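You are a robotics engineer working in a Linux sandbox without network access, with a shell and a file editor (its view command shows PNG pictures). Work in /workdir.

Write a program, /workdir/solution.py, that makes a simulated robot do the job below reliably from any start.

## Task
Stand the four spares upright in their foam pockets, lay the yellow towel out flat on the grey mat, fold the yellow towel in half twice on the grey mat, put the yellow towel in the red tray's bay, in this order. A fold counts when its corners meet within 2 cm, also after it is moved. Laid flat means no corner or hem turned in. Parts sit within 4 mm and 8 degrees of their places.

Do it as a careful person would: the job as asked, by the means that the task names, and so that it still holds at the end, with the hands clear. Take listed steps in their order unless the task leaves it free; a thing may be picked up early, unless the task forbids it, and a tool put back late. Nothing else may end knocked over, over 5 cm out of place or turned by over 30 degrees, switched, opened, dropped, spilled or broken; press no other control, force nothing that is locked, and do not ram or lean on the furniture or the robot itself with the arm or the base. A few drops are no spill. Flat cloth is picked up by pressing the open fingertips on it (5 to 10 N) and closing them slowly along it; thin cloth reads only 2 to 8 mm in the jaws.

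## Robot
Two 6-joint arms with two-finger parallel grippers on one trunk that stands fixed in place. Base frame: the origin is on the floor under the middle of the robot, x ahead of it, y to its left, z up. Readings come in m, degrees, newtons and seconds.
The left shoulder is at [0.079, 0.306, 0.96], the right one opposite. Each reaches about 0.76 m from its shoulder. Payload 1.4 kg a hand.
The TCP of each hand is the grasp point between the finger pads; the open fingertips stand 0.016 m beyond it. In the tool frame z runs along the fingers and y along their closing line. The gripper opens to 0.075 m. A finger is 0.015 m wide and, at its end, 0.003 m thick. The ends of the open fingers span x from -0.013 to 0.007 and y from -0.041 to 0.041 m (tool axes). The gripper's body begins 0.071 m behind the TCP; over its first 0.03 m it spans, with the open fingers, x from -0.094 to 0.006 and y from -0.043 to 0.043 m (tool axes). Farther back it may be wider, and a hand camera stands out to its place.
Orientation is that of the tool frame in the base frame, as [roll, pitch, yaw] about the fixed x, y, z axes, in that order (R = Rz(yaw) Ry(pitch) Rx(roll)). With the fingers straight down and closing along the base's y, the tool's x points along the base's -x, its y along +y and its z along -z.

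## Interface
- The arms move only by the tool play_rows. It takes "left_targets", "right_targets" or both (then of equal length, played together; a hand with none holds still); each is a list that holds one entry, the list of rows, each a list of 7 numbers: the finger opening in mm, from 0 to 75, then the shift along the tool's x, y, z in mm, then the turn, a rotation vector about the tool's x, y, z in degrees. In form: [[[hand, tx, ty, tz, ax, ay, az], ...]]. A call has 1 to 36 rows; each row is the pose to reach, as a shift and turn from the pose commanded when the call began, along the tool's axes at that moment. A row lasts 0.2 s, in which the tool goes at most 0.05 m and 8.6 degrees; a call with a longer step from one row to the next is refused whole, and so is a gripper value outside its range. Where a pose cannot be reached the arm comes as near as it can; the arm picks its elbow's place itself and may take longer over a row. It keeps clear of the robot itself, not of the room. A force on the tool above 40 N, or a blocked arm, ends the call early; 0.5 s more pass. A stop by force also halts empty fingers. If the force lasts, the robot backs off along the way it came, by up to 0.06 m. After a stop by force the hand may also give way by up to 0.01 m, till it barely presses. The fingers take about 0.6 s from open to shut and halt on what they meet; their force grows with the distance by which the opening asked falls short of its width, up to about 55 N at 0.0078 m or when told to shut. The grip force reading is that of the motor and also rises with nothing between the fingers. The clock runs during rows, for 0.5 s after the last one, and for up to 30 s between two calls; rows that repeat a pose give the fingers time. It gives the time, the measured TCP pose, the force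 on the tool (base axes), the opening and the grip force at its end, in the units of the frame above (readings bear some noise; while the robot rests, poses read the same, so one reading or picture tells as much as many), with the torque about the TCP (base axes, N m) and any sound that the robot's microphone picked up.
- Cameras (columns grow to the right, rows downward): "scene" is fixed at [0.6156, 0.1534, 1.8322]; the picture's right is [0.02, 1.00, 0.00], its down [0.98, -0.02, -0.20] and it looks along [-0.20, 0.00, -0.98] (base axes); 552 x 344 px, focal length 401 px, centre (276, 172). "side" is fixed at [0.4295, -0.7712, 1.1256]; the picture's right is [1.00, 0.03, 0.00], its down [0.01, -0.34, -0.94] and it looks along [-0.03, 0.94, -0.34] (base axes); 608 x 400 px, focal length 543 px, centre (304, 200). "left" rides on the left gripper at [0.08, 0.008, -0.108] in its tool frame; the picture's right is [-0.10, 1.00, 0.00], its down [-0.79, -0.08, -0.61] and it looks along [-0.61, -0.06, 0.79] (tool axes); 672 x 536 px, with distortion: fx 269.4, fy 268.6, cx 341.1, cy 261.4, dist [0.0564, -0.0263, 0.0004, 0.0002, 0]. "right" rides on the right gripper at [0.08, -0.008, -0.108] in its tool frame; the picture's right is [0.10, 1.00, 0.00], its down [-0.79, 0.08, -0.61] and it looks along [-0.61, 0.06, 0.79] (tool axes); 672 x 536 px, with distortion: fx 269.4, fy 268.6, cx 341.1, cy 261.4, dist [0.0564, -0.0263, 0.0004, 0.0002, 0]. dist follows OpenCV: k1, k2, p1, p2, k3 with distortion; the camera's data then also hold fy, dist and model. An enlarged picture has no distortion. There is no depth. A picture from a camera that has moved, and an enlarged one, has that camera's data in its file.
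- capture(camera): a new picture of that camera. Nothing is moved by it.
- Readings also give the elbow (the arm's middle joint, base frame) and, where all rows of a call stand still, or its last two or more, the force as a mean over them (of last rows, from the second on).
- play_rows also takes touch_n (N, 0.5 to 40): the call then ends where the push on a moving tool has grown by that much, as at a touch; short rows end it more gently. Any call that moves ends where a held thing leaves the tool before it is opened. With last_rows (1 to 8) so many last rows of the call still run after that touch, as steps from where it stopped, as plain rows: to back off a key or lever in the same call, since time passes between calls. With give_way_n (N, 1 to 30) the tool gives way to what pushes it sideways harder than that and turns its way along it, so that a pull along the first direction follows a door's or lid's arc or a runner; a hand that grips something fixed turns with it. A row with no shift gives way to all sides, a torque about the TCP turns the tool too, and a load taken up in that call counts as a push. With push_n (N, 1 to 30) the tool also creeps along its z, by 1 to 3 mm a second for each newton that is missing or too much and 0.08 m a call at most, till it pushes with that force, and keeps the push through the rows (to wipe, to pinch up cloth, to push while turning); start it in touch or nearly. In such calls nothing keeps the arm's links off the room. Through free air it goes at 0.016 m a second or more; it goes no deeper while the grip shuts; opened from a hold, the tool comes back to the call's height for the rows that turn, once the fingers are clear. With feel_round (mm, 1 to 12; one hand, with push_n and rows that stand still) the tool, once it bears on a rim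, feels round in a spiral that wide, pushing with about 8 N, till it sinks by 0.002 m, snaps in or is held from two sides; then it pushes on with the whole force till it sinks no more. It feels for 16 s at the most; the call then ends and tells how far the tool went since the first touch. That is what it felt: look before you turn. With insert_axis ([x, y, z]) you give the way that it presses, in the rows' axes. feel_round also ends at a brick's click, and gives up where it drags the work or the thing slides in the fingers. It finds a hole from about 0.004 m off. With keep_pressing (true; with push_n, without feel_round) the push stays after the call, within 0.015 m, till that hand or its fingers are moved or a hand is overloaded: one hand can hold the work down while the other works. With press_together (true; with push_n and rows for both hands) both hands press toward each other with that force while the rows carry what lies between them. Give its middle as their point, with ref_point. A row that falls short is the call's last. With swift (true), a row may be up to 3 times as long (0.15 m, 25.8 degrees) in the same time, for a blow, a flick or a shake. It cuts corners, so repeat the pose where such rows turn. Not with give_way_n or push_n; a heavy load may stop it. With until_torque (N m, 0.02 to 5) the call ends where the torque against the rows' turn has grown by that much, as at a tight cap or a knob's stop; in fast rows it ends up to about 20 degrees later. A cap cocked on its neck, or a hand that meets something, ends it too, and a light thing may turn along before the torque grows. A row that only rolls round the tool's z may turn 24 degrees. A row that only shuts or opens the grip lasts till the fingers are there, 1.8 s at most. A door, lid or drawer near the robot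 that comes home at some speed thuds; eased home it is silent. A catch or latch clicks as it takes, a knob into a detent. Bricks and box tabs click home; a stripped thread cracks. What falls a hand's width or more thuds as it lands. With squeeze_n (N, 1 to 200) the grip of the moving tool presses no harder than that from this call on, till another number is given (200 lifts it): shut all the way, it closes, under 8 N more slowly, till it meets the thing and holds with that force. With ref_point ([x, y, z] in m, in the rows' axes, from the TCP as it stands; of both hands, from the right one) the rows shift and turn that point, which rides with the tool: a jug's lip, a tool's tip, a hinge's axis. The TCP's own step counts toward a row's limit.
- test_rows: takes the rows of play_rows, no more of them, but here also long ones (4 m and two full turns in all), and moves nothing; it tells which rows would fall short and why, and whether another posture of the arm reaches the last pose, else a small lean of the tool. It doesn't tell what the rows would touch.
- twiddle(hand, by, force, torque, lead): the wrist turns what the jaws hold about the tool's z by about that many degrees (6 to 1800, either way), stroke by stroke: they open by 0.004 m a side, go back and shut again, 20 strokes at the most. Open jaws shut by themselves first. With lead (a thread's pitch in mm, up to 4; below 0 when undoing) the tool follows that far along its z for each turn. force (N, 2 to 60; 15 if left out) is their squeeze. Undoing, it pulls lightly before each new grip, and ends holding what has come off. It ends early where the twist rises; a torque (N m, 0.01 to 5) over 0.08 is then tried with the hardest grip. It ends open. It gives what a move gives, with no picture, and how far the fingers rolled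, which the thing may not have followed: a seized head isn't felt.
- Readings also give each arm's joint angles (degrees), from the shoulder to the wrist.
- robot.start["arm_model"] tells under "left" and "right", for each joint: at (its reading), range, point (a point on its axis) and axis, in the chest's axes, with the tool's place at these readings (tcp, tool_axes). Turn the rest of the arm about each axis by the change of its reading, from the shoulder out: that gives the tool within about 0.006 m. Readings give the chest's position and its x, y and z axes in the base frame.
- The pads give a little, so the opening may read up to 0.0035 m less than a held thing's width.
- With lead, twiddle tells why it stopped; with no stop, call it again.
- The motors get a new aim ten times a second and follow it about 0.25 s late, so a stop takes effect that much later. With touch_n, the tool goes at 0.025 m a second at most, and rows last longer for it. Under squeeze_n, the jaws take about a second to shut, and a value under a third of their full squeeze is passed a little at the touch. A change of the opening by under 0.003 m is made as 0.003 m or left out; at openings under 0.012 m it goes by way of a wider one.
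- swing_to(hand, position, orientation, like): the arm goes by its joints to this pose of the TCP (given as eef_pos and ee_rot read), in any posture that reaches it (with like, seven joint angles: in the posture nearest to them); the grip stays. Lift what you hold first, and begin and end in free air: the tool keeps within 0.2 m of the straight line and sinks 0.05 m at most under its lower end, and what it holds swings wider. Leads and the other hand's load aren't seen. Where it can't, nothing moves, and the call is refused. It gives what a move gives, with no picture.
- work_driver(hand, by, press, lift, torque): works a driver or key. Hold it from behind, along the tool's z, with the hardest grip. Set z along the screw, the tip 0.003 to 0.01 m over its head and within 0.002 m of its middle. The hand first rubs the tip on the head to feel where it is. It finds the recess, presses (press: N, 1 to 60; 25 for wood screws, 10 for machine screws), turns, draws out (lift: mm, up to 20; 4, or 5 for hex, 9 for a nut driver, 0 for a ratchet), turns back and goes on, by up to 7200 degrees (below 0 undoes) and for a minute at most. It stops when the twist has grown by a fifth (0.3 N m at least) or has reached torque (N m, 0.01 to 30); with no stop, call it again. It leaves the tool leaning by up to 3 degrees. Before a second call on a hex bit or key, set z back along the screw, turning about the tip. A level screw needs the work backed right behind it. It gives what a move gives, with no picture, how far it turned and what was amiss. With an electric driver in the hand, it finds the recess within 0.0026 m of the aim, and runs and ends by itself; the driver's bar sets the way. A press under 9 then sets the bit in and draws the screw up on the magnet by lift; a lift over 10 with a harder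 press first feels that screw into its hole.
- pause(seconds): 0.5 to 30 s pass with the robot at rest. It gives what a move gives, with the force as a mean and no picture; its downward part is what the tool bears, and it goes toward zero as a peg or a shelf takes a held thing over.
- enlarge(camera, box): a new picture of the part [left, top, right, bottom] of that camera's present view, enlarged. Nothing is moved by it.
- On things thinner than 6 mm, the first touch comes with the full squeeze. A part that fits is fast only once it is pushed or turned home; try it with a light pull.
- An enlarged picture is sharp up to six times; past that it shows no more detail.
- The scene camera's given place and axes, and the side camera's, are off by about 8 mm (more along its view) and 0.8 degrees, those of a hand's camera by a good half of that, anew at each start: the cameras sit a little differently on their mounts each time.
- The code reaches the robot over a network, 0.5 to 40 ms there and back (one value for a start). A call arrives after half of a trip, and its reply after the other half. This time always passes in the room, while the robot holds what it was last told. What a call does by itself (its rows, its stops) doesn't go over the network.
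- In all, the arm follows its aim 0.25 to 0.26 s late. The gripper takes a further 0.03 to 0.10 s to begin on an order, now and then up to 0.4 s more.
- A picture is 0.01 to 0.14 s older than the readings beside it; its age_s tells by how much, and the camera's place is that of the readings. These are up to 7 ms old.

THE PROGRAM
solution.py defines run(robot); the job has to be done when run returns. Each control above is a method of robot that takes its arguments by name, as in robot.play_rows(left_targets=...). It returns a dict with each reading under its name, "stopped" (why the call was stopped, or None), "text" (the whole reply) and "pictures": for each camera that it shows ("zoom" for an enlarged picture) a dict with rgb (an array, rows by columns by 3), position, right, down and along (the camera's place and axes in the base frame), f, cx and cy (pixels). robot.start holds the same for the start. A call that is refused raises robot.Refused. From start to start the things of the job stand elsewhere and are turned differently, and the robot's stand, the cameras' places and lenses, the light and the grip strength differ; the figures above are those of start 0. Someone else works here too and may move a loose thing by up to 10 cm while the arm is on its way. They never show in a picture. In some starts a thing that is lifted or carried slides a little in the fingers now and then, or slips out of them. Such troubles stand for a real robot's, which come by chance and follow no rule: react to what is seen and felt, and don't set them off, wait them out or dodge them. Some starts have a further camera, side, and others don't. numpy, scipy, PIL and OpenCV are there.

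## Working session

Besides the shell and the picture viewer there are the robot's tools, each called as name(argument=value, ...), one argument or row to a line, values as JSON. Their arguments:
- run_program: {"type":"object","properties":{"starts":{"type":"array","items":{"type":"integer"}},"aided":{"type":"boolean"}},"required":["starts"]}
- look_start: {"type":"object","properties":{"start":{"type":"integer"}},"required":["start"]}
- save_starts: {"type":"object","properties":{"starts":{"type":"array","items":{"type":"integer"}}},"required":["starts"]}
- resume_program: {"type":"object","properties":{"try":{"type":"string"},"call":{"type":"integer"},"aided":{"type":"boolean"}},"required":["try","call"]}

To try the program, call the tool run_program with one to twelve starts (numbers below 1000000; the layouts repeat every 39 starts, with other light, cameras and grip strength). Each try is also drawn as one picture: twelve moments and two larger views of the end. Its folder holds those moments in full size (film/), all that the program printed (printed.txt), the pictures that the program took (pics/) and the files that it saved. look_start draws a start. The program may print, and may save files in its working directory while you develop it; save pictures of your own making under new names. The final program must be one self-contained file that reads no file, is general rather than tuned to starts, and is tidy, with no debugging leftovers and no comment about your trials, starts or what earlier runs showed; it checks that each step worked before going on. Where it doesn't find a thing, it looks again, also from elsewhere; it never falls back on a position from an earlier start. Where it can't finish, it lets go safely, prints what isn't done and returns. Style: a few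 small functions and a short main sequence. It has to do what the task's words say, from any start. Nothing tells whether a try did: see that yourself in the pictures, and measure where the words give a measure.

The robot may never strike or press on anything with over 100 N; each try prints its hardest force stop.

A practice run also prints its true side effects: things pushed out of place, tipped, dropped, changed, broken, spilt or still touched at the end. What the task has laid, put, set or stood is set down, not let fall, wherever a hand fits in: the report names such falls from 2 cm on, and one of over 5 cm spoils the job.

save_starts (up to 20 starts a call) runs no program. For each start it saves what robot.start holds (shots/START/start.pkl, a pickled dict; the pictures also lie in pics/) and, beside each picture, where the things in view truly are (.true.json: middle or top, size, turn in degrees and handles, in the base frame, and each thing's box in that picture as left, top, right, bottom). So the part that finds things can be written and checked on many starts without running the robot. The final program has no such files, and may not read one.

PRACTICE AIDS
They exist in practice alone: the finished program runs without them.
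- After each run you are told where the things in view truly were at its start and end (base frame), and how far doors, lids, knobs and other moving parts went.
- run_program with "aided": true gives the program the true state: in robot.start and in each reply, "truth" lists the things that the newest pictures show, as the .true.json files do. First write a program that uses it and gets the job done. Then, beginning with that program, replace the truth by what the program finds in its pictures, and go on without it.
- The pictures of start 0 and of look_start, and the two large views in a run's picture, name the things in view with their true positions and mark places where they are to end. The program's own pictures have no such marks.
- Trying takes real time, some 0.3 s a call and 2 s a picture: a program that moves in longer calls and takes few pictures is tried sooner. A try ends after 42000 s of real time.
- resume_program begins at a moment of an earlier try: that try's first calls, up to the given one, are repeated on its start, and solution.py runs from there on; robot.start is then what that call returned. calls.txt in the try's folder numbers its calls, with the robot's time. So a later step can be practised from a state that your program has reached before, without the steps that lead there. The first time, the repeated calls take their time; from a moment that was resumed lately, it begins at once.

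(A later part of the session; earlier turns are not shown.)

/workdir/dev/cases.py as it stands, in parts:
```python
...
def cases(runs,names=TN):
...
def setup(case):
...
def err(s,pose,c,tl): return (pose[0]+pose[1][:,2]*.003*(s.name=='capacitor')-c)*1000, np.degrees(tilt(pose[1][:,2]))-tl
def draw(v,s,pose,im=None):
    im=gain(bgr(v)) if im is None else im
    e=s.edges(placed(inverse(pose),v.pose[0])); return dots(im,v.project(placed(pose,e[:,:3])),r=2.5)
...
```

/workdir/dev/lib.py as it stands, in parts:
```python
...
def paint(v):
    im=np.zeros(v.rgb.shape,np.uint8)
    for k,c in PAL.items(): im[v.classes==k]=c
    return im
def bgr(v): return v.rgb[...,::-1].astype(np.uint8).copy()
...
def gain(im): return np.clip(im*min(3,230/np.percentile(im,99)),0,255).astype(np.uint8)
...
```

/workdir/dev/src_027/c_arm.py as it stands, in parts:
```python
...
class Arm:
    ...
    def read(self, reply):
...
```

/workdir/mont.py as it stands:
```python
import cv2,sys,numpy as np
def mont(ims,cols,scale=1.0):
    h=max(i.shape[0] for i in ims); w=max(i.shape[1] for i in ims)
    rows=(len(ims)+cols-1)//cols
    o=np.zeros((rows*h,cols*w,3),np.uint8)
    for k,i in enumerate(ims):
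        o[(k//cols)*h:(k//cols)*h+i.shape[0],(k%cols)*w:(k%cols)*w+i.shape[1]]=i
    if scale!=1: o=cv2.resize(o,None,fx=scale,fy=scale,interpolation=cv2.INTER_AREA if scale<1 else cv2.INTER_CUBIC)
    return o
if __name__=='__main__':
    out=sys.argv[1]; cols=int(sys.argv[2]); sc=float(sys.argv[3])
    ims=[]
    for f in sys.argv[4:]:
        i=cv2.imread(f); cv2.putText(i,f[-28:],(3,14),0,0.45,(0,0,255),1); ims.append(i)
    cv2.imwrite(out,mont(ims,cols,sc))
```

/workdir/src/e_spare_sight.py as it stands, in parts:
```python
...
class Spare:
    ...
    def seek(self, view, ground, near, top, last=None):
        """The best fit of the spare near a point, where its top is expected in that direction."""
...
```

```bash
cd /workdir; cat src/k_folds.py src/l_main.py; cat dev/ed.py dev/t5.py; cat dev/fake.py | head -80
```

```text
# ---------------------------------------------------------------- folding and stowing

def lay_over(rig, goals, across, layers):
    """Carries the held cloth across in an arch and lets go of it at the goals.

    The fingers come to point back along the cloth, so that its hem is not bent up."""
    ways, ends, reach, lean = {}, {}, P["reach%d" % layers], P["lean%d" % layers]
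    for hand, (b, R) in goals.items():
        a = b - max(reach, (b - rig.arm[hand].pose[0]) @ across) * across
        arch = [(a + (b - a) * along + reach * up * Z, leaning(R, -across, lean * min(1, 1.4 * along)))
                for along, up in P["arch%d" % layers]]
        ways[hand] = [pose for pose in arch if (pose[0] - rig.arm[hand].pose[0]) @ across > 0]
        ends[hand] = b + P["end%d" % layers] * Z, leaning(R, -across, lean)
    carry(rig, ways, step=0.025)
    glance(rig, "arched")  #dbg
    for hand in goals:
        rig.look(hand)
    carry(rig, ends, step=0.01)
    rig.settle(ends, 0.004, 1)
    glance(rig, "placed"); note("   lean", [np.degrees(np.arcsin(-rig.arm[h].pose[1][:, 2] @ across)).round() for h in ends])  #dbg
    let_go(rig, {hand: across for hand in ends})
    glance(rig, "let go")  #dbg


def slide(rig, way):
    """Presses the left hand's fingertips on the towel and slides it along."""
    rig.travel({"left": raised(way[0], 0.045)})
    rig.move({"left": way[0]}, step=0.012)
    glance(rig, "pressed")  #dbg
    rig.move({"left": way[1:]}, step=0.018, forces={"left": -P["patn"] * Z})
    if LOOKS: rig.look("left"); glance(rig, "slid")  #dbg
    rig.lift(["left"], 0.05, step=0.02)


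def fold_away(rig, outline):
    """Lifts the near long side, draws the towel toward the robot, and lays that side on the far one."""
    ahead, left, _ = outline.box().axes.T
    near = {hand: outline.tip(SIDE[hand] * left - ahead) for hand in HANDS}
    pinches = [Pinch(rig, hand, outline.nearest(near[hand] - INSET * SIDE[hand] * left), ahead, SIDE[hand] * left,
                     tab=P["tab1"], steady=True) for hand in HANDS]
    take(rig, *pinches)
    span = norm(rig.arm["left"].pose[0] - rig.arm["right"].pose[0])
    drawn = np.array([max(0.24, rig.bench.mat.corners()[:, 0].min() - 0.045), work_centre(rig)[1], TABLE + 0.14])
    turns = {pinch.hand: hand_down(X * np.sign(pinch.closing[0])) for pinch in pinches}
    carry(rig, {hand: [(drawn + [out, SIDE[hand] * span / 2, 0], turns[hand]) for out in (0.07, 0)] for hand in HANDS},
          step=0.025)
    outline, goals = Outline(rig.overview(work_centre(rig) - 0.08 * X, 0.24)), {}
    glance(rig, "drawn")  #dbg
    ends = {hand: outline.tip(SIDE[hand] * Y + 1.5 * X) for hand in HANDS}
    if abs(norm(ends["left"] - ends["right"]) - TOWEL_SIZE[1] - 0.006) > 0.02:
        raise Trouble("the towel's far corners are not in view")
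    left = unit(ends["left"] - ends["right"])
    ahead, middle = np.cross(left, Z), at_height((ends["left"] + ends["right"]) / 2, TABLE)
    for hand in HANDS:
        goal = middle + (SIDE[hand] * (span / 2 + 0.002) + P["shear"]) * left - P["short1"][hand] * ahead
        goals[hand] = goal, turn(Z * bearing(ahead)) @ turns[hand]
        note("FOLD", hand, "start", rel(rig, near[hand]), "end", rel(rig, ends[hand]), "b", rel(rig, goal), "w", rig.arm[hand].width)  #dbg
    lay_over(rig, goals, ahead, 1)
    return list(ends.values())


def fold_across(rig, outline):
    """Folds the right end of the strip onto the left one, or first moves it away from the tray to make room."""
    ahead, left, _ = outline.box().axes.T
    start, end = (outline.nearest(outline.tip(ahead + side * left) - P["inset2"] * ahead) for side in (-1, 1))
    pinch = Pinch(rig, "left", start, left, layers=2, tab=P["tab2"], steady=True)
    if pinch.cost == np.inf:
        pinch = Pinch(rig, "left", start + 0.025 * left, left, layers=2)
        (p, R), rig.arm["left"].opening = pinch.pose(), pinch.opening
        return slide(rig, [(p, R), (p + 0.018 * left, R)])
    take(rig, pinch)
    goal = at_height(end, TABLE) - P["short2"] * left + P["aside2"] * ahead
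    note("FOLD left start", rel(rig, start), "end", rel(rig, end), "b", rel(rig, goal), "w", rig.arm["left"].width, "VARIANT", P["inset2"], P["tab2"], P["aside2"])  #dbg
    lay_over(rig, {"left": (goal, hand_down(pinch.closing))}, left, 2)
    return [outline.tip(ahead + left)]


def corner_hold(box):
    """The pose in which the open fingers rest on the folded towel, in line with its loose corner, in its frame."""
    diagonal = unit([*box.size, 0])
    return np.r_[box.size / 2, 4 * LAYER] - (P["pat"] + 0.0375) * diagonal, hand_down(-diagonal)


def turn_bundle(rig, outline):
    """Presses on the folded towel and slides it round, so that the right hand reaches its loose corners."""
    arm, box, bench = rig.arm["left"], outline.box(), rig.bench
    goal = Rect([max(0.27, bench.mat.corners()[:, 0].min() + 0.015) + BUNDLE[1] / 2,
                 bench.tray.corners()[:, 1].max() + 0.04 + BUNDLE[0] / 2, TABLE], bench.bay.yaw + np.pi / 2, BUNDLE)
    way = [compose((at_height(box.centre + (goal.centre - box.centre) * shift, TABLE - 0.002),
                    turn(Z * (box.yaw + (goal.yaw - box.yaw) * twist))), corner_hold(box))
           for shift, twist in ((0, 0), (0.25, 0), (0.5, 0.4), (0.75, 0.8), (1, 1))]
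    arm.opening = 0.075
    slide(rig, [(p, turn(Z * np.pi) @ R) for p, R in way])


def stow(rig, outline):
    """Takes the folded towel by its four loose corners, hangs it over the bay and lays it in."""
    box, bay = outline.box(), rig.bench.bay
    ahead, left, _ = box.axes.T
    hem = outline.nearest(outline.tip(left - ahead) - P["inset3"] * left)
    pinch = Pinch(rig, "right", hem, ahead, -left, layers=4, tab=P["tab3"], steady=True)
    take(rig, pinch)
    length = at_height(box.point(box.size[0] / 2, 0) - pinch.pose(0)[0], 0)

    def arc(points):
        p, R = pinch.pose(0)
        return {"right": [(p + along * length + up * norm(length) * Z, R) for along, up in points]}

    carry(rig, arc(P["lifting"]), step=0.025)
    spin = turn(Z * (bay.yaw - box.yaw))
    pinch.hem = bay.point(P["goal3"], 0) + spin @ at_height(pinch.hem - box.centre, 0)
    pinch.inward, pinch.closing, length = spin @ pinch.inward, spin @ pinch.closing, spin @ length
    carry(rig, arc(P["laying"][:1]), step=0.025)
    if LOOKS: rig.look("right"); glance(rig, "hanging")  #dbg
    carry(rig, arc(P["laying"][1:]), step=0.02)
    pinch.scoop = P["lean3"]
    undo(rig, pinch)
    if LOOKS: rig.look("right"); glance(rig, "left")  #dbg


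# ---------------------------------------------------------------- the job

STRIP, BUNDLE = (0.141, 0.381), (0.144, 0.194)


def misfit(rig, box, signs, layers, covered):
    """How far apart the layers' corners lie at a corner of the towel's box, the covered ones included."""
    corner, (a, b) = box.point(*box.size * signs / 2), -box.axes.T[:2] * np.reshape(signs, (2, 1))
    corner[2] = BAY_FLOOR if rig.bench.bay.outside(corner) < 0 else TABLE
    points = stacked_corners(rig.overview(corner + 0.03 * (a + b), 0.08), corner, a, b, layers)
    seen = max(norm((p - q)[:2]) for p in points for q in points)  #dbg
    points += [point for point in covered if norm(point - corner) < 0.08]
    measured(rig, corner, layers, seen, points)  #dbg
    return max(norm((p - q)[:2]) for p in points for q in points)


def is_folded(rig, outline, size, covered, tolerance):
    """Whether the towel shows as a full rectangle of this size, whose loose corners meet."""
    box = outline.box()
    excess = np.sort(box.size) - size
    note("folded?", (excess * 1000).round(1), round(outline.area / np.prod(box.size), 3))  #dbg
    if excess.min() < -0.012 or excess.max() > tolerance or outline.area < 0.86 * np.prod(box.size):
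        return False
    loose = [(1, 1), (1, -1)] if size is STRIP else [(np.sign(box.size[1] - box.size[0]), 1)]
    return all(misfit(rig, box, signs, 4 // len(loose), covered) < tolerance for signs in loose)


def next_step(rig, outline, steps, covered):
    """The step that the towel needs as it lies after these steps, or None if it is done."""
    last, tolerance = steps[-1], P["tolerance"] + 0.001 * steps.count(fold_away)
    if rig.bench.bay.outside(outline.points).max() < 0.004 and last is stow:
        return None if is_folded(rig, outline, BUNDLE, covered, tolerance + 0.003) else spread_towel
    if rig.bench.mat.outside(outline.points).max() < 0.003:
        if last in (fold_across, turn_bundle, stow) and is_folded(rig, outline, BUNDLE, covered, tolerance):
            return stow if outline.box().size[0] > outline.box().size[1] else turn_bundle
        if last in (fold_away, fold_across) and is_folded(rig, outline, STRIP, covered, tolerance):
            return fold_across
        if lies_flat(rig, outline):
            return fold_away
    return spread_towel


def map_for_cloth(rig):
    wide = rig.overview(rig.bench.mat.centre, 0.5)
    rig.bench.follow(wide)
    rig.terrain = Terrain(rig.bench, rig.spares).including(rig.spares)
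    rig.terrain.heap_up(wide, NAVY, 0.14)


def put_towel_away(rig):
    """Spreads, folds and stows the towel, and starts over where a look shows that a step has failed."""
    steps, covered = [None], []
    for _ in range(30):
        try:
            put_down(rig)
            outline = see_towel(rig)
            map_for_cloth(rig)
            step, covered = next_step(rig, outline, steps, covered), []
            inspect(rig, steps[-1], outline)  #dbg
            if step is None:
                return True
            if rig.t > LIMIT - 200 * (step is spread_towel and outline.area < 0.06) or step.__name__ == P.get("until"): return False  #dbg
            steps.append(spread_towel if steps[-3:] == [step] * 3 else step)
            note("STEP", steps[-1].__name__, rig.t)  #dbg
            covered = steps[-1](rig, outline) or []
        except Trouble as trouble:
            print("Trying again:", trouble)
            note("TROUBLE", rig.t, trouble)  #dbg
    return False


def clear_hands(rig):
    """Sets down what is still held, opens the hands and takes them aside."""
    with contextlib.suppress(Trouble):
        put_down(rig)
    with contextlib.suppress(Trouble):
        rig.grip(HANDS, 0.04)
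        rig.park()


def run(robot):
    rig, spares_stand, towel_stowed = Rig(robot), False, False
    try:
        rig.get_bearings()
        spares_stand = stand_spares(rig)
        towel_stowed = spares_stand and put_towel_away(rig)
        note("RESULT", spares_stand, towel_stowed, rig.t)  #dbg
        spares_stand = spares_stand and stand_spares(rig)
    except Trouble as trouble:
        print("Giving up:", trouble)
    finally:
        clear_hands(rig)
    if not spares_stand:
        print("Not done: not all four spares stand in their pockets.")
    if not towel_stowed:
        print("Not done: the towel does not lie folded in the bay.")
def sub(f,a,b):
    f='/workdir/'+(f if '/' in f else __import__('glob').glob(f'/workdir/src/{f}_*.py')[0][9:]); s=open(f).read(); assert s.count(a)==1,(f,s.count(a),a); open(f,'w').write(s.replace(a,b))
def cut(f,a,z,b):
    """Replaces from a up to (not including) z."""
    f='/workdir/'+(f if '/' in f else __import__('glob').glob(f'/workdir/src/{f}_*.py')[0][9:]); s=open(f).read(); assert s.count(a)==1,(f,s.count(a),a); i=s.index(a); j=s.index(z,i+1) if z else len(s); open(f,'w').write(s[:i]+b+s[j:])
exec(open('/workdir/dev/fake.py').read())
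RealOutline=Outline; SH=[None]
class V:
    def project(s,p): return p
    def holds(s,p,m): return np.array([True])
def Outline(view,height=0,near=None):
    P=SH[0]; P=np.array(P() if callable(P) else P); P=np.c_[P[:,:2],np.full(len(P),TABLE+LAYER)]; o=RealOutline.__new__(RealOutline); ring=np.vstack([P,P[:1]])
    a=np.cross(P,np.roll(P,-1,0))[:,2].sum()/2; ring=ring[::int(np.sign(a))]; o.area=abs(a); o.view=V(); o.bulk=lambda p:0
    way=np.r_[0,np.cumsum(np.linalg.norm(np.diff(ring,axis=0),axis=1))]; o.points=np.transpose([np.interp(np.arange(0,way[-1],0.002),way,c) for c in ring.T]); o.centre=o.points.mean(0); o.exposure=lambda c,e:np.random.rand(); return o
def glance(*a): pass
Pinch.check=lambda s,v:None
spans=[]
def kite():
    h=[h for h in HANDS if holds_cloth(rig.arm[h])][0]; sg=SIDE[h]; tip=rig.arm[h].pose[0][:2]-0.3*unit([0.22,0.26*sg])
    return tip+np.array([(0,0),(0,.1),(.1,.2),(.15,.15),(.1,0)])*[1,sg]
gap0=Line.gap
def gap(s):
    if not hasattr(s,'lim'): s.lim=spans.pop(0)
    return min(gap0(s),s.lim)
Line.gap=gap
tu=take_upper_flap
def take_upper_flap(rig,line):
    SH[0]=w+np.array([(.06,-.22),(.06,.22),(-.15,.07),(-.1,.0),(-.15,-.07)]); return tu(rig,line)
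tl=take_lowest_corner
def take_lowest_corner(rig,h):
    SH[0]=kite; return tl(rig,h)
def fa(rig,o):
    SH[0]=Rect(S,0.02,(.14,.378)).corners(); fold_away(rig,o)
for k in map(int,sys.argv[2:]):
    rig=fake_rig(k); 
    for sp in rig.spares: sp.pose=sp.seat(rig.bench.foam.pose)
    rig.terrain=Terrain(rig.bench,rig.spares).including(rig.spares); M=rig.bench.mat.centre[:2]; W=work_centre(rig); w=W[:2]; print('=====',k,M,W)
    S=W.copy(); S[0]=max(.24,M[0]-.27)+.13
    spans[:]=[0.23,0.46,0.35,0.35]; low=[0]; play=rig.play
    def pl(paths,*a,**kw):
        for h,path in paths.items():
            for q in path:
                pose=rig.arm[h].true.pose(q)[0]; g=rig.terrain.gaps(placed(pose,hand_points(round(max(.008,rig.arm[h].opening),3)))); 
                if g.min()<-0.008 and g.min()<low[0]-0.003: low[0]=g.min(); print('  COLLIDES',h,pose[0],round(g.min(),3))
        return play(paths,*a,**kw)
    rig.play=pl
    steps=((M+np.array([(-.028,-.164),(-.02,-.09),(0.02,0),(0,.08),(-.1,.07),(-.12,0),(-.1,-.15)]),spread_towel),(Rect(W,0.2,(.275,.37)).corners(),spread_towel),(Rect(W,0.02,(.28,.378)).corners(),fa),(Rect(S,0.02,(.14,.378)).corners(),fold_across),
      (Rect(S+(0,.094,0),0.02,(.14,.19)).corners(),turn_bundle),(Rect([max(.27,M[0]-.21)+.097,M[1]-.105,0],0.02,(.19,.14)).corners(),stow))
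    for shape,f in steps[int(sys.argv[1]):]:
        try:
            SH[0]=shape; low[0]=0; f(rig,see_towel(rig)); a=rig.arm; print('   end tilt',[np.degrees(np.arcsin(a[h].pose[1][:2,2])).round() for h in HANDS])
        except Trouble as e: print('END',e)
    print('time',rig.t)
exec(open('/workdir/dev/lib.py').read())
exec(open('/workdir/dev/aid.py').read()); LOOKS=False
VERB=[0]
def note(*a):
    if VERB[0] or not str(a[0]).startswith('   '): print(*a)
class Fake:
    Refused=KeyError
    def __init__(s,k):
        s.start=pickle.load(open(f'/workdir/shots/{k}/start.pkl','rb')); s.t=0; s.w={h:0.075 for h in HANDS}; s.rig=None; s.maxspan=1; s.pos={}
    def play_rows(s,**kw):
        r={'stopped':None}; n=0
        for h in HANDS:
            a=s.rig.arm[h]
            if h not in s.pos: s.pos[h]=[a.command,a.q.copy()]
            if h+'_targets' in kw:
                rows=np.array(kw[h+'_targets'][0]); n=len(rows); assert n<=36
                d=np.diff(np.vstack([np.zeros(7),rows]),axis=0); assert np.linalg.norm(d[:,1:4],axis=1).max()<50.01 and np.linalg.norm(d[:,4:],axis=1).max()<8.7*1.6,'step'
                (p,R),q=s.pos[h]; tcp=p-FINGERTIP*R[:,2]; row=rows[-1]; R2=R@turn(np.radians(row[4:])); pose=(tcp+R@row[1:4]/1000+FINGERTIP*R2[:,2],R2)
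                qq=q
                for row in rows:
                    R3=R@turn(np.radians(row[4:])); qc=a.stated.solve((tcp+R@row[1:4]/1000+FINGERTIP*R3[:,2],R3),qq,a.stated.range); qq=qc
                    q=np.clip(q,qc-a.sag-SLACK+BACKLASH,qc-a.sag+SLACK-BACKLASH)
                s.pos[h]=[pose,q]; s.w[h]=max(row[0]/1000,0.008)
            q=s.pos[h][1]; p,R=a.stated.pose(q)[0]; ang=np.zeros(7); ang[JOINTS]=np.degrees(q)
            r.update({h+'_eef_pos':p-FINGERTIP*R[:,2],h+'_ee_rot':Rotation.from_matrix(R).as_euler('xyz',degrees=True),h+'_joint angles':ang,h+'_grip_width':s.w[h],h+'_gripper_force':50,h+'_force':[0,0,0]})
        s.t+=0.2*n+0.5; r['t']=round(s.t,1); return r
def true_bench(k):
    T=truth(k); B=Bench.__new__(Bench); B.eye=None
    B.mat=Rect(T['grey mat']['top'],0,MAT_SIZE); B.tray=Rect(at_height(T['red call-out tray']['centre'],TRAY_RIM),0,TRAY_SIZE); B.board=Rect(at_height(T['narrow spares board']['centre'],BOARD_TOP),np.radians(T['narrow spares board']['yaw']+90),BOARD_SIZE)
    return B,T
class FV:
    classes=np.full((4,4),YELLOW)
    def project(s,p): return p
    def holds(s,p,m): return np.array([True])
def fake_rig(k):
    f=Fake(k); rig=Rig(f); f.rig=rig; rig.bench,rig.T=true_bench(k); rig.look=lambda h:None; rig.overview=lambda *a:FV(); rig.kept=0; rig.t=0
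    move=rig.move
    def mv(ways,*a,**kw):
        r=move(ways,*a,**kw)
        for h,w in ways.items():
            for g in (w if isinstance(w,list) else [w]):
                p,R=rig.arm[h].nearest(g)
                if norm(p-g[0])>0.003: print('  UNREACHED',h,g[0],round(norm(p-g[0]),3))
        return r
    rig.move=mv
    return rig
```

```bash
cd /workdir; ls runs | tail -14; cat dev/ctx.sh; sh dev/ctx.sh 027_start58 "not where" 7 1 | cut -c1-230 | head -70
```

```text
026_start84
026_start9
027_start39
027_start40
027_start41
027_start42
027_start44
027_start46
027_start48
027_start49
027_start52
027_start53
027_start58
027_start61
# usage: ctx.sh run pattern before after
sed -E 's/np.float64//g; s/, /,/g; s/ +/ /g; s/ dq=.*//' runs/$1/log.txt | grep -v -E "^ (look)" | grep -E -B$3 -A$4 "$2" | cut -c1-175
SPARE released capacitor t=214.2 at [ 0.274 -0.019 0.76 ] tilt 1.0 seat [ 27.6 260.5 -6.3] False | true tilt 0 foot 0.735 err [-3.9 -5.5 -0.3]
plan capacitor right pocket price 0.03 tries 1 pick tilt 1 place tilt 0 open 0.020 [ 0.2469 -0.2795 0.766 ]
 t=221.2 left p=[0.1132 0.5131 0.9793] e=[ 0.8 -0.6 -0.7] r=[-0.4 0.1 -0.3] tilt=0 F=[-0.5 -4.1 -2.1] w=0.0427 g=0.0
 t=226.3 right p=[ 0.2717 -0.0195 0.8048] e=[-1.4 1.3 1.2] r=[ 0.1 -0. -0.2] tilt=1 F=[-0.2 0. 1.2] w=0.0502 g=0.0
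 view 73 right
 view 74 near
 find capacitor [ 0.2744 -0.019 0.7597] [(0,0.19),(25,0.46),(29,0.53),(90,-0.58),(90,-0.98),(60,-0.24),(122,-0.85),(180,-0.59)]
TROUBLE 226.3 the capacitor is not where it was seen
 t=231.6 right p=[ 0.2716 -0.356 0.9788] e=[-1. 0.5 -1.2] r=[0.1 0.5 0. ] tilt=0 F=[-1.7 0.4 -2.1] w=0.0502 g=0.2
--
 find capacitor [ 0.2756 -0.0192 0.7588] [(0,0.5),(30,0.83),(29,0.92),(90,-0.53),(90,-0.62),(59,-0.09),(121,-0.91),(180,-0.4)]
SPARE approach capacitor t=237.1 at [ 0.291 -0.014 0.763] tilt 29.1 seat [ 42.3 265.6 -3.1] False | true tilt 0 foot 0.735 err [11.2 -1.1 2.5]
plan capacitor right pocket price 1.12 tries 1 pick tilt 20 place tilt 11 open 0.020 [ 0.2486 -0.2795 0.766 ]
 t=242.1 right p=[ 0.2792 -0.0088 0.8044] e=[-2.5 -0.3 -0.7] r=[-0.2 0.3 0.2] tilt=20 F=[ 0.9 -0.3 1.9] w=0.0502 g=0.0
 view 83 right
 view 84 near
 find capacitor [ 0.2908 -0.0139 0.7629] [(1,0.28),(29,0.52),(35,0.65),(90,-0.54),(90,-0.99),(50,0.21),(125,-0.86),(180,-0.81)]
TROUBLE 242.1 the capacitor is not where it was seen
 t=246.5 right p=[ 0.2727 -0.3568 0.979 ] e=[ 0. -0.3 -1. ] r=[-0.3 0.4 -0. ] tilt=0 F=[-2.8 2. -2.6] w=0.0502 g=0.0
--
SPARE survey solder reel t=246.5 at [ 0.249 -0.113 0.758] tilt 0.0 seat [0.2 0.8 0. ] True | true tilt 0 foot 0.741 err [-3.2 -6.1 0. ]
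SPARE survey capacitor t=246.5 at [ 0.276 -0.019 0.759] tilt 3.1 seat [ 27.1 260.2 -7.3] False | true tilt 0 foot 0.735 err [-2.8 -5.7 -1.3]
plan capacitor right pocket price 0.10 tries 1 pick tilt 3 place tilt 0 open 0.020 [ 0.2486 -0.2795 0.766 ]
 t=252.1 right p=[ 0.2712 -0.0161 0.8033] e=[-2.4 2. 0.7] r=[ 0.2 -0.1 0.1] tilt=3 F=[ 0. -0.5 1.7] w=0.0502 g=0.2
 view 92 right
 view 93 near
 find capacitor [ 0.2757 -0.0193 0.7587] [(0,0.5),(31,0.76),(30,0.77),(90,-0.53),(90,-0.9),(64,0.04),(115,-0.66),(180,-0.54)]
TROUBLE 252.1 the capacitor is not where it was seen
 t=255.9 right p=[ 0.2717 -0.3573 0.9784] e=[-0.9 -0.7 -1.6] r=[-0. 0.9 -0.1] tilt=1 F=[-3.8 0.9 -2.3] w=0.0502 g=0.1
```

```bash
cd /workdir; cat dev/cases.py | head -40; cat dev/t51.py; cat dev/t47.py; cat dev/lib.py
```

```text
exec(open('/workdir/dev/lib.py').read())
TN={'crimp box':'crimp box','flux jar':'flux jar','solder reel':'small solder reel','capacitor':'white run capacitor'}
def cases(runs,names=TN):
    out=[]
    for d in sorted(sum((glob.glob(f'/workdir/runs/{r}*') for r in runs),[])):
        v=None; last=None; found=None
        for line in open(d+'/log.txt'):
            m=re.match(r'   view (\d+) (\w+)',line)
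            if m: v=(int(m[1]),m[2]); continue
            m=re.match(r'   find (\w+ ?[a-z]*) \[',line)
            if m and v[1]=='near':
                n=m[1].strip(); last=None
                if n in names: out.append(('find',n,f'{d}/v{v[0]:03d}_near.pkl',None))
            m=re.match(r'SPARE hold (.*) t=',line)
            if m and v[1]=='near':
                f=f'{d}/v{v[0]:03d}_near.pkl'
                if m[1] in names: out.append(('hold',m[1],f,last))
                last=f
    return out
def setup(case):
    kind,name,f,last=case; k,B,v=kept(f); spares=make_spares(); s=[x for x in spares if x.name==name][0]; T=k['truth']; t=T[TN[name]]
    c=B.mat.centre+(np.array(t['centre'])-T['grey mat']['top'])@B.mat.axes.T
    hand=min(HANDS,key=lambda h:norm(k['arms'][h]['pose'][0]-v.pose[0])); prior=k['spares'][name]; arm=k['arms'][hand]['pose']
    if kind=='hold':
        R=prior[1]
        if last: R=arm[1]@pickle.load(open(last,'rb'))['arms'][hand]['pose'][1].T@R
        R=aligned(R[:,2],unit(np.sin(np.radians(t['tilt']))*unit(at_height(R[:,2],0))+np.cos(np.radians(t['tilt']))*Z))@R
        prior=(c-R[:,2]*.003*(name=='capacitor')+np.random.default_rng(int(f[-12:-9])).normal(0,.002,3),R)
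        y=arm[1][:,1]; prior=(prior[0]-y*((prior[0]-arm[0])@y),prior[1])
    return k,B,v,s,Terrain(B,spares),prior,arm,c,t['tilt']
def err(s,pose,c,tl): return (pose[0]+pose[1][:,2]*.003*(s.name=='capacitor')-c)*1000, np.degrees(tilt(pose[1][:,2]))-tl
def draw(v,s,pose,im=None):
    im=gain(bgr(v)) if im is None else im
    e=s.edges(placed(inverse(pose),v.pose[0])); return dots(im,v.project(placed(pose,e[:,:3])),r=2.5)
def hold_fit(s,v,g,expected,arm): return s.find_in_hand(v,g,expected,arm)
exec(open('/workdir/dev/cases.py').read())
cv2.setNumThreads(1)
name=sys.argv[1]; kinds=sys.argv[2]; runs=sys.argv[3].split(',')
if len(sys.argv)>4: exec(open(sys.argv[4]).read())
def one(c):
    k,B,v,s,g,prior,arm,tc,tl=setup(c)
    if c[0]=='hold': score,pose=hold_fit(s,v,g,prior,arm)
    else:
        s.pose=prior; s.find_again(v,g); pose=s.pose; score=0
    if pose is None or pose is prior: return c,score,None,None
    return (c,score)+err(s,pose,tc,tl)
import multiprocessing as mp
C=[c for c in cases(runs,[n for n in TN if name in n]) if c[0] in kinds]
with mp.get_context('fork').Pool(2) as p: Rs=p.map(one,C)
for kind in kinds.split(','):
    R=[r for r in Rs if r[0][0]==kind]; ok=[r for r in R if r[2] is not None]
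    E=np.array([r[2] for r in ok]); Tt=np.array([r[3] for r in ok])
    print(kind,len(R),'none',[r[0][2].split('runs/')[1][:-9] for r in R if r[2] is None])
    print('  mean',E.mean(0).round(1),'sd',E.std(0).round(1),'|e| 50/90/max',np.percentile(np.linalg.norm(E,axis=1),[50,90,100]).round(1),'tilt',np.percentile(abs(Tt),[50,90,100]).round(1),'score',np.percentile([r[1] for r in ok],[0,10,50]).round(2))
    for r in ok:
        if norm(r[2])>6.5 or abs(r[3])>5: print('    ',r[0][2].split('runs/')[1][:-9],round(r[1],2),r[2].round(1),round(r[3],1))
import sys,pickle,glob,cv2,numpy as np,re
sys.path[:0]=['/workdir']
from mont import mont
for _f in sorted(glob.glob('/workdir/src/[a-z]_*.py')): exec(compile(open(_f).read(),_f,'exec'))
ims=[]; N=240; half=.05; res=[]
def cases(r):
    for f in sorted(glob.glob(f'runs/{r}_*/log.txt')):
        step=None; d=f.split('/')[1]
        for l in open(f):
            if l.startswith('STEP'): step=l.split()[1]
            if r<'026' and l.startswith('TOWEL'): n=int(l.split()[1])
            if r<'026' and l.startswith('folded?'): yield d,n,step
            if l.startswith('SPREAD'): yield d,int(l.split()[2]),l.split()[1]
want=sys.argv[1].split(',')
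for r in sys.argv[2:]:
  for d,n,step in cases(r):
    if step not in want: continue
    k=pickle.load(open(glob.glob(f'runs/{d}/v{n:03d}_*.pkl')[0],'rb')); v=View(k['picture'],k['pose']).classify(k['grey'])
    t=k['truth']['yellow towel']; mat=Rect(*k['bench']['mat']); M=np.array(k['truth']['grey mat']['top'])
    tb=lambda P: mat.centre+(np.array(P)-M)@mat.axes.T
    C=tb(t['own_corners']); o=Outline(v); box=o.box()
    groups=[C] if step!='fold_away' else [C[np.argsort(C[:,1])[:2]],C[np.argsort(C[:,1])[2:]]]
    for G in groups:
        true=max(norm((a-b)[:2]) for a in G for b in G)
        if true>.08: continue
        c=G.mean(0); corner=min(box.corners(),key=lambda p:norm(p-c)); signs=tuple(np.sign(box.local(c)[:2])); rig=type('R',(),{})(); rig.overview=lambda *a:v; rig.bench=type('B',(),{})(); rig.bench.bay=Rect(Rect(*k['bench']['tray']).point(BAY_SHIFT,0),k['bench']['tray'][1],BAY_SIZE); measured=lambda r,c_,l,s_,p:setattr(o,'found',np.array(p[::-1])); m=misfit(rig,box,signs,len(G),[]); top=G[G[:,2].argmax()]
        res.append((round(true*1000),round(m*1000),round(norm((o.found[-1]-top)[:2])*1000),d,n,step))
        g=np.linspace(half,-half,N); Q=np.stack(np.meshgrid(g,g,indexing='ij'),-1); Q=np.dstack([Q[...,0]+c[0],Q[...,1]+c[1],np.full((N,N),0.748)])
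        px=v.project(Q).astype(np.float32); im=cv2.remap(v.rgb,px[...,0],px[...,1],cv2.INTER_CUBIC)[...,::-1]; im=np.clip(im*min(3,240/np.percentile(im,99)),0,255).astype(np.uint8).copy()
        for P_,col,rad in ((G,(255,0,0),2),(o.found[:-1],(0,120,0),4),(o.found[-1:],(0,0,0),4)):
          for p in P_:
            q=v.on_level(v.project(p[None]),0.748)[0]; cv2.circle(im,(int((c[1]+half-q[1])/2/half*N),int((c[0]+half-q[0])/2/half*N)),rad,col,-1 if rad==2 else 1)
        cv2.putText(im,f"{d[1:3]}/{d.split('start')[-1]}:{n} true {res[-1][0]} seen {res[-1][1]}",(3,14),0,0.45,(255,255,255),1); ims.append(im)
for x in sorted(res): print(*x)
cv2.imwrite('v/a.png',mont(ims,8))
import sys,glob,json,re,pickle; sys.path[:0]=['/workdir/dev','/workdir']
for _f in sorted(glob.glob(__import__('os').environ.get('SRC','/workdir/src')+'/[a-z]_*.py')): exec(compile(open(_f).read(),_f,'exec'))
from mont import mont
from vis0 import load,truth
np.set_printoptions(precision=4,suppress=True,linewidth=200)
def note(*a): pass
PAL={GREY:(128,128,128),DARK:(30,30,30),WHITE:(255,255,255),WOOD:(130,180,220),RED:(0,0,255),PALE:(150,200,120),YELLOW:(0,220,255),GREEN:(0,160,0),BLUE:(255,60,0),NAVY:(120,40,0),AMBER:(0,130,255)}
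def paint(v):
    im=np.zeros(v.rgb.shape,np.uint8)
    for k,c in PAL.items(): im[v.classes==k]=c
    return im
def bgr(v): return v.rgb[...,::-1].astype(np.uint8).copy()
def dots(im,uv,c=(255,0,255),r=1,s=1):
    for u in np.asarray(uv).reshape(-1,2): cv2.circle(im,(int(((u[0]+.5)*s-.5)*16),int(((u[1]+.5)*s-.5)*16)),int(16*r),c,-1,cv2.LINE_AA,4)
    return im
class Obj: pass
def old_grey(f,B):
    d=f.rsplit('/',1)[0]; tag=f.split('_')[-1][:-4]
    if tag=='near': tag=glob.glob(f"{d}/v{int(f.split('/v')[-1][:3])-1:03d}_*")[0].split('_')[-1][:-4]
    k=pickle.load(open(sorted(glob.glob(f'{d}/v*_{tag}.pkl'))[0],'rb')); return View(k['picture'],k['pose']).find_grey(B.mat.centre,0.42)
def kept(f):
    k=pickle.load(open(f,'rb')); B=Bench.__new__(Bench); B.eye=k['bench']['eye']
    for n in ('mat','tray','board'): setattr(B,n,Rect(*k['bench'][n]))
    v=View(k['picture'],k['pose']); v.classify(k['grey'] if 'grey' in k else old_grey(f,B))
    return k,B,v
def gain(im): return np.clip(im*min(3,230/np.percentile(im,99)),0,255).astype(np.uint8)
def own_corners(k,B):
    M=np.array(k['truth']['grey mat']['top']); return B.mat.centre+(np.array(k['truth']['yellow towel']['own_corners'])-M)@B.mat.axes.T
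```

```bash
cd /workdir; cat > dev/t57.py <<'EOF'
exec(open('/workdir/dev/cases.py').read())
ims=[]
for n in (74,84,93):
    c=('find','capacitor',f'/workdir/runs/027_start58/v{n:03d}_near.pkl',None)
    k,B,v,s,g,prior,arm,tc,tl=setup(c)
    sc,pose=s.seek(v,g,prior[0],prior[1][:,2],prior); print(n,sc,pose and err(s,pose,tc,tl))
    ims+=[draw(v,s,pose) if pose else gain(bgr(v)),paint(v)]
cv2.imwrite('v/a.png',mont([cv2.resize(i,(400,400)) for i in ims],6))
EOF
python dev/t57.py
```

```text
74 1.4751681558343301 (array([-0.07  , -5.3079, -2.0915]), np.float64(0.4260077776518946))
84 1.226394010057316 (array([ 0.5005, -5.2541, -1.3742]), np.float64(0.43573326623102415))
93 1.446996938173109 (array([ 1.3512, -5.8902, -1.7006]), np.float64(0.6194845291373923))
```

```bash
cd /workdir; for r in 026 027; do for d in runs/${r}_*; do echo "== $d"; grep -E "^(STEP|SPREAD|TROUBLE|trail|stretch|RESULT|SHORT|STOP)" $d/log.txt | sed -E 's/np.float64//g; s/ \{.*//; s/ \[\(.*//' | awk '{printf "%s | ", $0} END {print ""}' | sed -E 's/STEP /\n  /g' | cut -c1-330 | awk 'f||/fold_away/{f=1; print}'; done; done
```

```text
== runs/026_start12
== runs/026_start13
== runs/026_start17
  fold_away 197.1 | SPREAD fold_away 48 [9, 10] | 
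  fold_across 233.8 | SPREAD fold_across 56 [9, 12, 15, 18, 22, 23] | 
  turn_bundle 265.1 | SPREAD turn_bundle 60 [9, 15, 17, 18, 20, 25] | 
  stow 285.1 | SPREAD stow 72 [12, 14, 16, 22, 26, 35] | RESULT True 322.9 | 
== runs/026_start2
  fold_away 129.5 | SPREAD fold_away 40 [11, 14] | 
  fold_across 167.0 | SPREAD fold_across 48 [2, 11, 11, 12, 14, 16] | 
  turn_bundle 196.0 | SPREAD turn_bundle 52 [5, 9, 11, 12, 14, 14] | 
  stow 214.3 | SPREAD stow 64 [4, 5, 8, 10, 14, 17] | RESULT True 252.2 | 
  spread_towel 252.2 | trail 0.46 0.188 2.0 | trail 0.37 0.302 1.3 | stretch 0.35 0.337 | 
== runs/026_start41
== runs/026_start45
  fold_away 156.9 | SPREAD fold_away 44 [10, 41] | 
  fold_across 193.5 | SPREAD fold_across 52 [10, 29] | 
  spread_towel 223.4 | trail 0.46 0.357 0.8 | stretch 0.462 0.457 | stretch 0.367 0.351 | 
  fold_away 323.4 | SPREAD fold_away 74 [11, 13] | 
  fold_across 359.8 | SPREAD fold_across 82 [16, 49] | 
== runs/026_start48
  fold_away 305.9 | SPREAD fold_away 57 [4, 9] | 
  fold_across 343.9 | SPREAD fold_across 65 [9, 9, 13, 16, 16, 22] | 
  turn_bundle 375.9 | SPREAD turn_bundle 69 [9, 9, 12, 14, 16, 21] | 
  stow 395.9 | SPREAD stow 81 [1, 12, 13, 14, 24, 25] | RESULT True 433.8 | 
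== runs/026_start51
== runs/026_start6
  fold_away 231.6 | SPREAD fold_away 49 [9, 16] | 
  fold_across 270.0 | SPREAD fold_across 57 [8, 23, 25, 32, 45, 50] | 
  turn_bundle 300.4 | SPREAD turn_bundle 61 [8, 23, 36, 43, 49, 54] | 
  stow 319.2 | TROUBLE 339.1 the pinch missed the towel or one of its layers | SPREAD stow 69 [8, 17, 37, 39, 49, 49] | 
  stow 343.7 | TROUBLE 365.0 the pinch missed the towel or one of its layers | SPREAD stow 77 [14, 15, 40, 43, 48, 48] | 
  stow 369.6 | SPREAD stow 89 [26, 64, 65, 96, 116, 121] | 
== runs/026_start80
  fold_away 209.1 | SPREAD fold_away 48 [10, 41] | 
  fold_across 246.6 | SPREAD fold_across 56 [5, 10, 15, 32, 33, 34] | 
  turn_bundle 275.8 | SPREAD turn_bundle 60 [5, 9, 15, 31, 31, 31] | 
  stow 293.8 | SPREAD stow 72 [9, 19, 19, 24, 26, 33] | RESULT True 330.5 | 
== runs/026_start84
  fold_away 308.8 | SPREAD fold_away 56 [8, 8] | 
  fold_across 344.6 | SPREAD fold_across 64 [2, 7, 8, 12, 14, 16] | 
  turn_bundle 374.2 | SPREAD turn_bundle 68 [1, 8, 8, 11, 13, 14] | 
  stow 392.3 | SPREAD stow 80 [4, 7, 9, 10, 12, 14] | RESULT True 430.3 | 
== runs/026_start9
  fold_away 282.6 | SPREAD fold_away 56 [7, 12] | 
  fold_across 318.7 | SPREAD fold_across 64 [2, 8, 8, 8, 10, 10] | 
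  turn_bundle 349.1 | SPREAD turn_bundle 68 [2, 5, 6, 8, 8, 9] | 
  stow 369.2 | SPREAD stow 80 [2, 6, 7, 8, 9, 11] | RESULT True 406.1 | 
== runs/027_start39
  fold_away 482.7 | SPREAD fold_away 113 [7, 29] | RESULT True False 520.5 | 
== runs/027_start40
  fold_away 471.3 | SPREAD fold_away 122 [5, 9] | 
  fold_across 507.9 | SPREAD fold_across 127 [4, 4, 6, 9, 9, 13] | 
  turn_bundle 538.1 | SPREAD turn_bundle 130 [4, 7, 8, 9, 10, 16] | 
  stow 558.0 | SPREAD stow 136 [3, 4, 11, 14, 15, 18] | RESULT True True 595.9 | 
== runs/027_start41
  fold_away 386.0 | SPREAD fold_away 106 [4, 5] | 
  fold_across 424.2 | SPREAD fold_across 111 [3, 13, 13, 14, 16, 16] | 
  spread_towel 453.6 | trail 0.46 0.123 3.0 | trail 0.37 0.178 1.5 | TROUBLE no second corner | trail 0.46 0.115 2.2 | trail 0.37 0.178 1.8 | TROUBLE no second corner | TROUBLE 511.6 no long side of the towel was found | RESULT True False 528.2 | 
== runs/027_start42
  fold_away 464.2 | SPREAD fold_away 114 [7, 7] | 
  fold_across 499.4 | SPREAD fold_across 119 [4, 6, 10, 13, 15, 19] | RESULT True False 530.1 | 
== runs/027_start44
  fold_away 398.6 | SPREAD fold_away 105 [2, 5] | 
  fold_across 435.4 | SPREAD fold_across 110 [2, 8, 9, 9, 10, 13] | 
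  turn_bundle 465.9 | SPREAD turn_bundle 113 [2, 8, 9, 9, 10, 11] | 
  stow 485.1 | SPREAD stow 119 [4, 5, 9, 9, 11, 13] | RESULT True True 522.2 | 
== runs/027_start46
== runs/027_start48
  fold_away 443.9 | SPREAD fold_away 118 [8, 9] | 
  fold_across 479.9 | SPREAD fold_across 123 [5, 6, 6, 30, 34, 35] | 
  spread_towel 509.9 | trail 0.46 0.277 1.0 | stretch 0.426 0.406 | stretch 0.382 0.367 | RESULT True False 616.9 | 
== runs/027_start49
  fold_away 370.9 | SPREAD fold_away 116 [4, 9] | 
  fold_across 409.5 | SPREAD fold_across 121 [4, 7, 7, 17, 17, 21] | 
  spread_towel 439.0 | trail 0.46 0.344 1.4 | SHORT 471.7 None ['row 20 (row 20: the arm would meet the other arm; short by 0.004 m and 1.0 degrees)'] | TROUBLE an arm cannot go there | SHORT 482.2 None ['row 21 (row 21: the arm would meet the other arm; short by 0.004 m and 1.0 degrees)'] | TROUBLE an arm cannot go there | TROU
== runs/027_start52
== runs/027_start53
  fold_away 540.6 | SPREAD fold_away 170 [1, 9] | 
  fold_across 578.7 | SPREAD fold_across 175 [4, 8, 9, 10, 11, 16] | 
  turn_bundle 608.8 | SPREAD turn_bundle 178 [5, 8, 8, 11, 11, 15] | 
  stow 627.3 | SPREAD stow 182 [7, 7, 8, 8, 10, 15] | RESULT True True 664.0 | 
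== runs/027_start58
  fold_away 461.7 | SPREAD fold_away 136 [4, 9] | 
  spread_towel 497.5 | trail 0.46 0.248 0.5 | trail 0.37 0.342 0.8 | stretch 0.408 0.389 | trail 0.46 0.277 0.9 | stretch 0.474 0.465 | stretch 0.348 0.331 | 
  spread_towel 650.0 | stretch 0.354 0.343 | 
  spread_towel 688.3 | stretch 0.36 0.347 | RESULT True False 731.2 | 
== runs/027_start61
```

```bash
cd /workdir; grep -v "^   look" runs/027_start49/log.txt | sed -E 's/np.float64//g; s/, /,/g; s/ +/ /g; s/ dq=.*//' | awk '/STEP spread_towel 439/{f=1} f' | grep -v "^ view" | cut -c1-200 | head -60; for d in runs/026_start45 runs/026_start2 runs/027_start48 runs/027_start58 runs/027_start41; do echo $d; awk '/fold_away/{g=1} g&&/STEP spread/{f=1} f&&/^(pinch|   held|trail|stretch)/' $d/log.txt | sed -E 's/np.float64//g' | head -8; done
```

```text
STEP spread_towel 439.0
pinch left [-68,208,0] [-0.9891 0.1471 0. ] 0.43 False 0.024 pitch 16 lean 5
 t=445.0 left p=[0.4456 0.3413 0.7992] e=[-0.2 -1.8 0.5] r=[ 0.3 -0. 0. ] tilt=17 F=[-0.4 0. 1.8] w=0.0357 g=0.1
 hem -1.5 0.53
 t=446.6 left p=[0.4457 0.3432 0.7541] e=[-0. 0.1 -0.6] r=[0.1 0. 0.2] tilt=17 F=[-0.3 -0.4 2.1] w=0.0357 g=0.1
 t=448.1 left p=[0.4459 0.3427 0.7434] e=[ 0.2 -0.4 4.7] r=[-0.1 -0. -0. ] tilt=17 F=[ 0.2 -0.8 4.5] w=0.0357 g=0.1
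 t=451.4 left p=[0.437 0.3443 0.7413] e=[-8.8 1.2 4. ] r=[ 0.3 1.7 -0.9] tilt=17 F=[ 0.8 -1.2 16. ] w=0.0071 g=19.5
 grip 452.2 [(0.0071,19.6)] None
 t=453.9 left p=[0.4243 0.3458 0.7707] e=[-0.8 -0.3 -0.6] r=[-0.2 -0. -0.2] tilt=17 F=[ 3.7 0. -2.2] w=0.0048 g=6.8
 held [(0.0048,6.8)]
 t=462.5 left p=[0.3624 0.0183 1.2077] e=[ 1.4 0.6 -3.1] r=[0.9 0.4 0.1] tilt=50 F=[-0.8 2.3 -3.4] w=0.0025 g=53.8
 t=467.1 left p=[0.591 0.2901 0.8932] e=[-2.5 -2.4 7.2] r=[-0.9 0.1 0.4] tilt=23 F=[-4. -0.1 0.1] w=0.0025 g=54.1
TOWEL 123 467.1 box [379. 127.] at [-78. 71.] yaw 42.0 area 0.318 TRUE [[-210,-69,3],[5,60,3],[73,152,167],[5,80,3]] open 0.32 d01,12,23,30,02,13=[250,115,100,261,359,20]
trail 0.46 0.344 1.4
pinch right [-206,-61,0] [0.9451 0.3268 0. ] 0.0 False 0.03 pitch 0 lean 4
SHORT 471.7 None ['row 20 (row 20: the arm would meet the other arm; short by 0.004 m and 1.0 degrees)']
TROUBLE an arm cannot go there
 t=476.4 right p=[ 0.287 -0.3587 0.9907] e=[14.4 -2.1 10.7] r=[-2.1 -0.9 1.9] tilt=2 F=[-3.1 1.4 -2.1] w=0.0414 g=0.0
TOWEL 124 476.4 box [378. 127.] at [-78. 71.] yaw 41.9 area 0.318 TRUE [[-210,-69,3],[5,60,3],[72,153,164],[5,80,3]] open 0.32 d01,12,23,30,02,13=[250,115,100,261,359,20]
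pinch right [-206,-61,0] [0.9454 0.3259 0. ] 0.0 False 0.03 pitch 0 lean 4
SHORT 482.2 None ['row 21 (row 21: the arm would meet the other arm; short by 0.004 m and 1.0 degrees)']
TROUBLE an arm cannot go there
TROUBLE no second corner
 t=486.9 right p=[ 0.2726 -0.3565 0.9832] e=[-0. 0.1 3.2] r=[-0.3 -0.7 0.1] tilt=1 F=[-0.3 0.1 -2.8] w=0.0414 g=0.1
 t=490.8 left p=[0.3608 0.0176 1.2067] e=[-0.3 -0.1 -4.1] r=[ 0.7 0.4 -0.7] tilt=50 F=[ 0.9 -1.2 2.2] w=0.0025 g=54.4
 t=495.4 left p=[0.5892 0.2903 0.8906] e=[-4.3 -2.1 4.6] r=[-0.7 0.5 0.4] tilt=22 F=[-7.9 -1.4 -1.2] w=0.0025 g=54.5
TOWEL 125 495.4 box [340. 157.] at [-60. 72.] yaw 40.0 area 0.381 TRUE [[-206,-12,3],[-46,61,3],[69,152,162],[84,119,3]] open 0.4 d01,12,23,30,02,13=[175,147,36,319,321,143]
trail 0.46 0.303 1.0
pinch right [-203,-11,0] [ 0.9796 -0.2008 0. ] 0.14 False 0.03 pitch 8 lean 4
SHORT 501.2 None ['row 22 (row 22: the arm would meet the other arm; short by 0.022 m and 4.0 degrees)']
TROUBLE an arm cannot go there
 t=504.9 right p=[ 0.2737 -0.3567 0.9791] e=[ 1.1 -0.1 -0.9] r=[-0.1 0.1 0.1] tilt=0 F=[-2.9 1.1 -2.7] w=0.0414 g=0.0
TOWEL 126 504.9 box [340. 157.] at [-60. 72.] yaw 40.1 area 0.383 TRUE [[-206,-12,3],[-46,61,3],[70,153,161],[84,119,3]] open 0.4 d01,12,23,30,02,13=[175,149,37,319,322,143]
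pinch right [-203,-10,0] [ 0.9777 -0.2098 0. ] 0.14 False 0.03 pitch 8 lean 4
SHORT 510.7 None ['row 22 (row 22: the arm would meet the other arm; short by 0.022 m and 4.0 degrees)']
TROUBLE an arm cannot go there
TROUBLE no second corner
TROUBLE 510.7 no long side of the towel was found
 grip 511.6 [(0.0304,0.1)] None
 t=515.3 right p=[ 0.2721 -0.3561 0.9787] e=[-0.5 0.4 -1.3] r=[0. 0.4 0. ] tilt=0 F=[-2.9 0.9 -2.6] w=0.0304 g=0.1
 t=521.5 left p=[0.4196 0.279 0.7587] e=[-1.5 1.4 -1.3] r=[ 0.7 0.2 -0. ] tilt=22 F=[-0.2 -0.7 3.3] w=0.0025 g=54.1
 grip 522.5 [(0.0156,0.1)] None
 t=523.2 left p=[0.4203 0.2824 0.7637] e=[ 0.4 0.3 -0.3] r=[-0. -0.3 -0.1] tilt=23 F=[ 2.6 0.1 -2.3] w=0.0156 g=0.0
 t=525.1 left p=[0.419 0.2945 0.8187] e=[-0.8 -0.8 1.7] r=[ 0. -0.1 -0.1] tilt=22 F=[-0.3 -0.2 -2.4] w=0.0297 g=0.1
 t=530.5 left p=[0.1126 0.513 0.9798] e=[ 0.1 -0.7 -0.2] r=[-0.6 0. -0.4] tilt=1 F=[-0.7 -3.7 -1.8] w=0.0297 g=0.1
TOWEL 127 530.5 box [154. 290.] at [-139. 56.] yaw 5.4 area 0.303 TRUE [[-142,65,3],[-96,-35,3],[-72,176,55],[-121,1,54]] open 0.33 d01,12,23,30,02,13=[110,211,181,67,131,44]
flat? [0.1541 0.2899] 5.4 0.303 0.1539 [1.5,1.5,1.8,1.8] -0.0094 [-0.0696 0.0327 0.003 ]
RESULT True False 530.5
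survey foam [ 0.7 -2.8 -0. ] 0.55
SPARE survey crimp box t=530.5 at [ 0.362 -0.224 0.757] tilt 0.0 seat [-0.7 2.8 0. ] True | true tilt 0 foot 0.741 err [-0.8 0.4 0. ]
SPARE survey flux jar t=530.5 at [ 0.361 -0.166 0.758] tilt 0.0 seat [-0.8 2.8 0. ] True | true tilt 0 foot 0.741 err [ 0.1 -0.6 -0.3]
SPARE survey solder reel t=530.5 at [ 0.361 -0.112 0.758] tilt 0.0 seat [-0.9 2.8 0. ] True | true tilt 0 foot 0.741 err [-1. -0.6 0. ]
SPARE survey capacitor t=530.5 at [ 0.362 -0.278 0.766] tilt 0.0 seat [-0.5 2.8 0. ] True | true tilt 0 foot 0.741 err [0.3 0.4 0. ]
 grip 531.8 [(0.0396,0.2),(0.0405,0.0)] None
END Thu Dec 31 03:04:53 2026
runs/026_start45
pinch left [33, 9, 0] [-0.9762  0.2168  0.    ] 0.0 False 0.03 pitch 0 lean 4
   held [(0.0044, 6.7)]
trail 0.46 0.357 0.8
pinch right [-79, -132, 0] [0.8031 0.5958 0.    ] 0.0 False 0.03 pitch 0 lean 4
   held [(0.0044, 10.3)]
stretch 0.462 0.457 [(85.0), (-108.0)]
pinch left [-128, 81, 0] [ 0.9851 -0.1721  0.    ] 0.0 False 0.03 pitch 0 lean 4
   held [(0.0025, 53.9)]
runs/026_start2
pinch left [113, -294, 4] [-0.3676 -0.93    0.    ] 0.85 False 0.024 pitch 40 lean 5
   held [(0.0025, 56.0)]
trail 0.46 0.188 2.0
trail 0.37 0.302 1.3
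pinch right [-75, -84, 0] [-0.2708  0.9626  0.    ] 0.57 False 0.024 pitch 24 lean 5
   held [(0.0025, 56.0)]
stretch 0.35 0.337 [(89.0), (180.0)]
runs/027_start48
pinch left [49, 239, 9] [-0.6434 -0.7655  0.    ] 0.0 False 0.03 pitch 0 lean 4
   held [(0.0025, 52.2)]
trail 0.46 0.277 1.0
pinch right [73, -114, 0] [-0.2178  0.976   0.    ] 0.14 False 0.03 pitch 8 lean 4
   held [(0.0053, 7.2)]
stretch 0.426 0.406 [(71.0), (180.0)]
pinch left [-76, 100, 0] [ 0.9127 -0.4086  0.    ] 0.0 False 0.03 pitch 0 lean 4
   held [(0.0035, 5.7)]
runs/027_start58
pinch left [-116, -173, 0] [0.7592 0.6509 0.    ] 0.0 False 0.03 pitch 0 lean 4
   held [(0.0044, 54.2)]
trail 0.46 0.248 0.5
trail 0.37 0.342 0.8
pinch right [-59, -101, 0] [0.1504 0.9886 0.    ] 0.0 False 0.03 pitch 0 lean 4
   held [(0.0026, 54.0)]
stretch 0.408 0.389 [(95.0), (180.0)]
trail 0.46 0.277 0.9
runs/027_start41
pinch left [-190, 32, 0] [0.7539 0.657  0.    ] 0.0 False 0.03 pitch 0 lean 4
   held [(0.0051, 9.8)]
trail 0.46 0.123 3.0
trail 0.37 0.178 1.5
trail 0.46 0.115 2.2
trail 0.37 0.178 1.8
```

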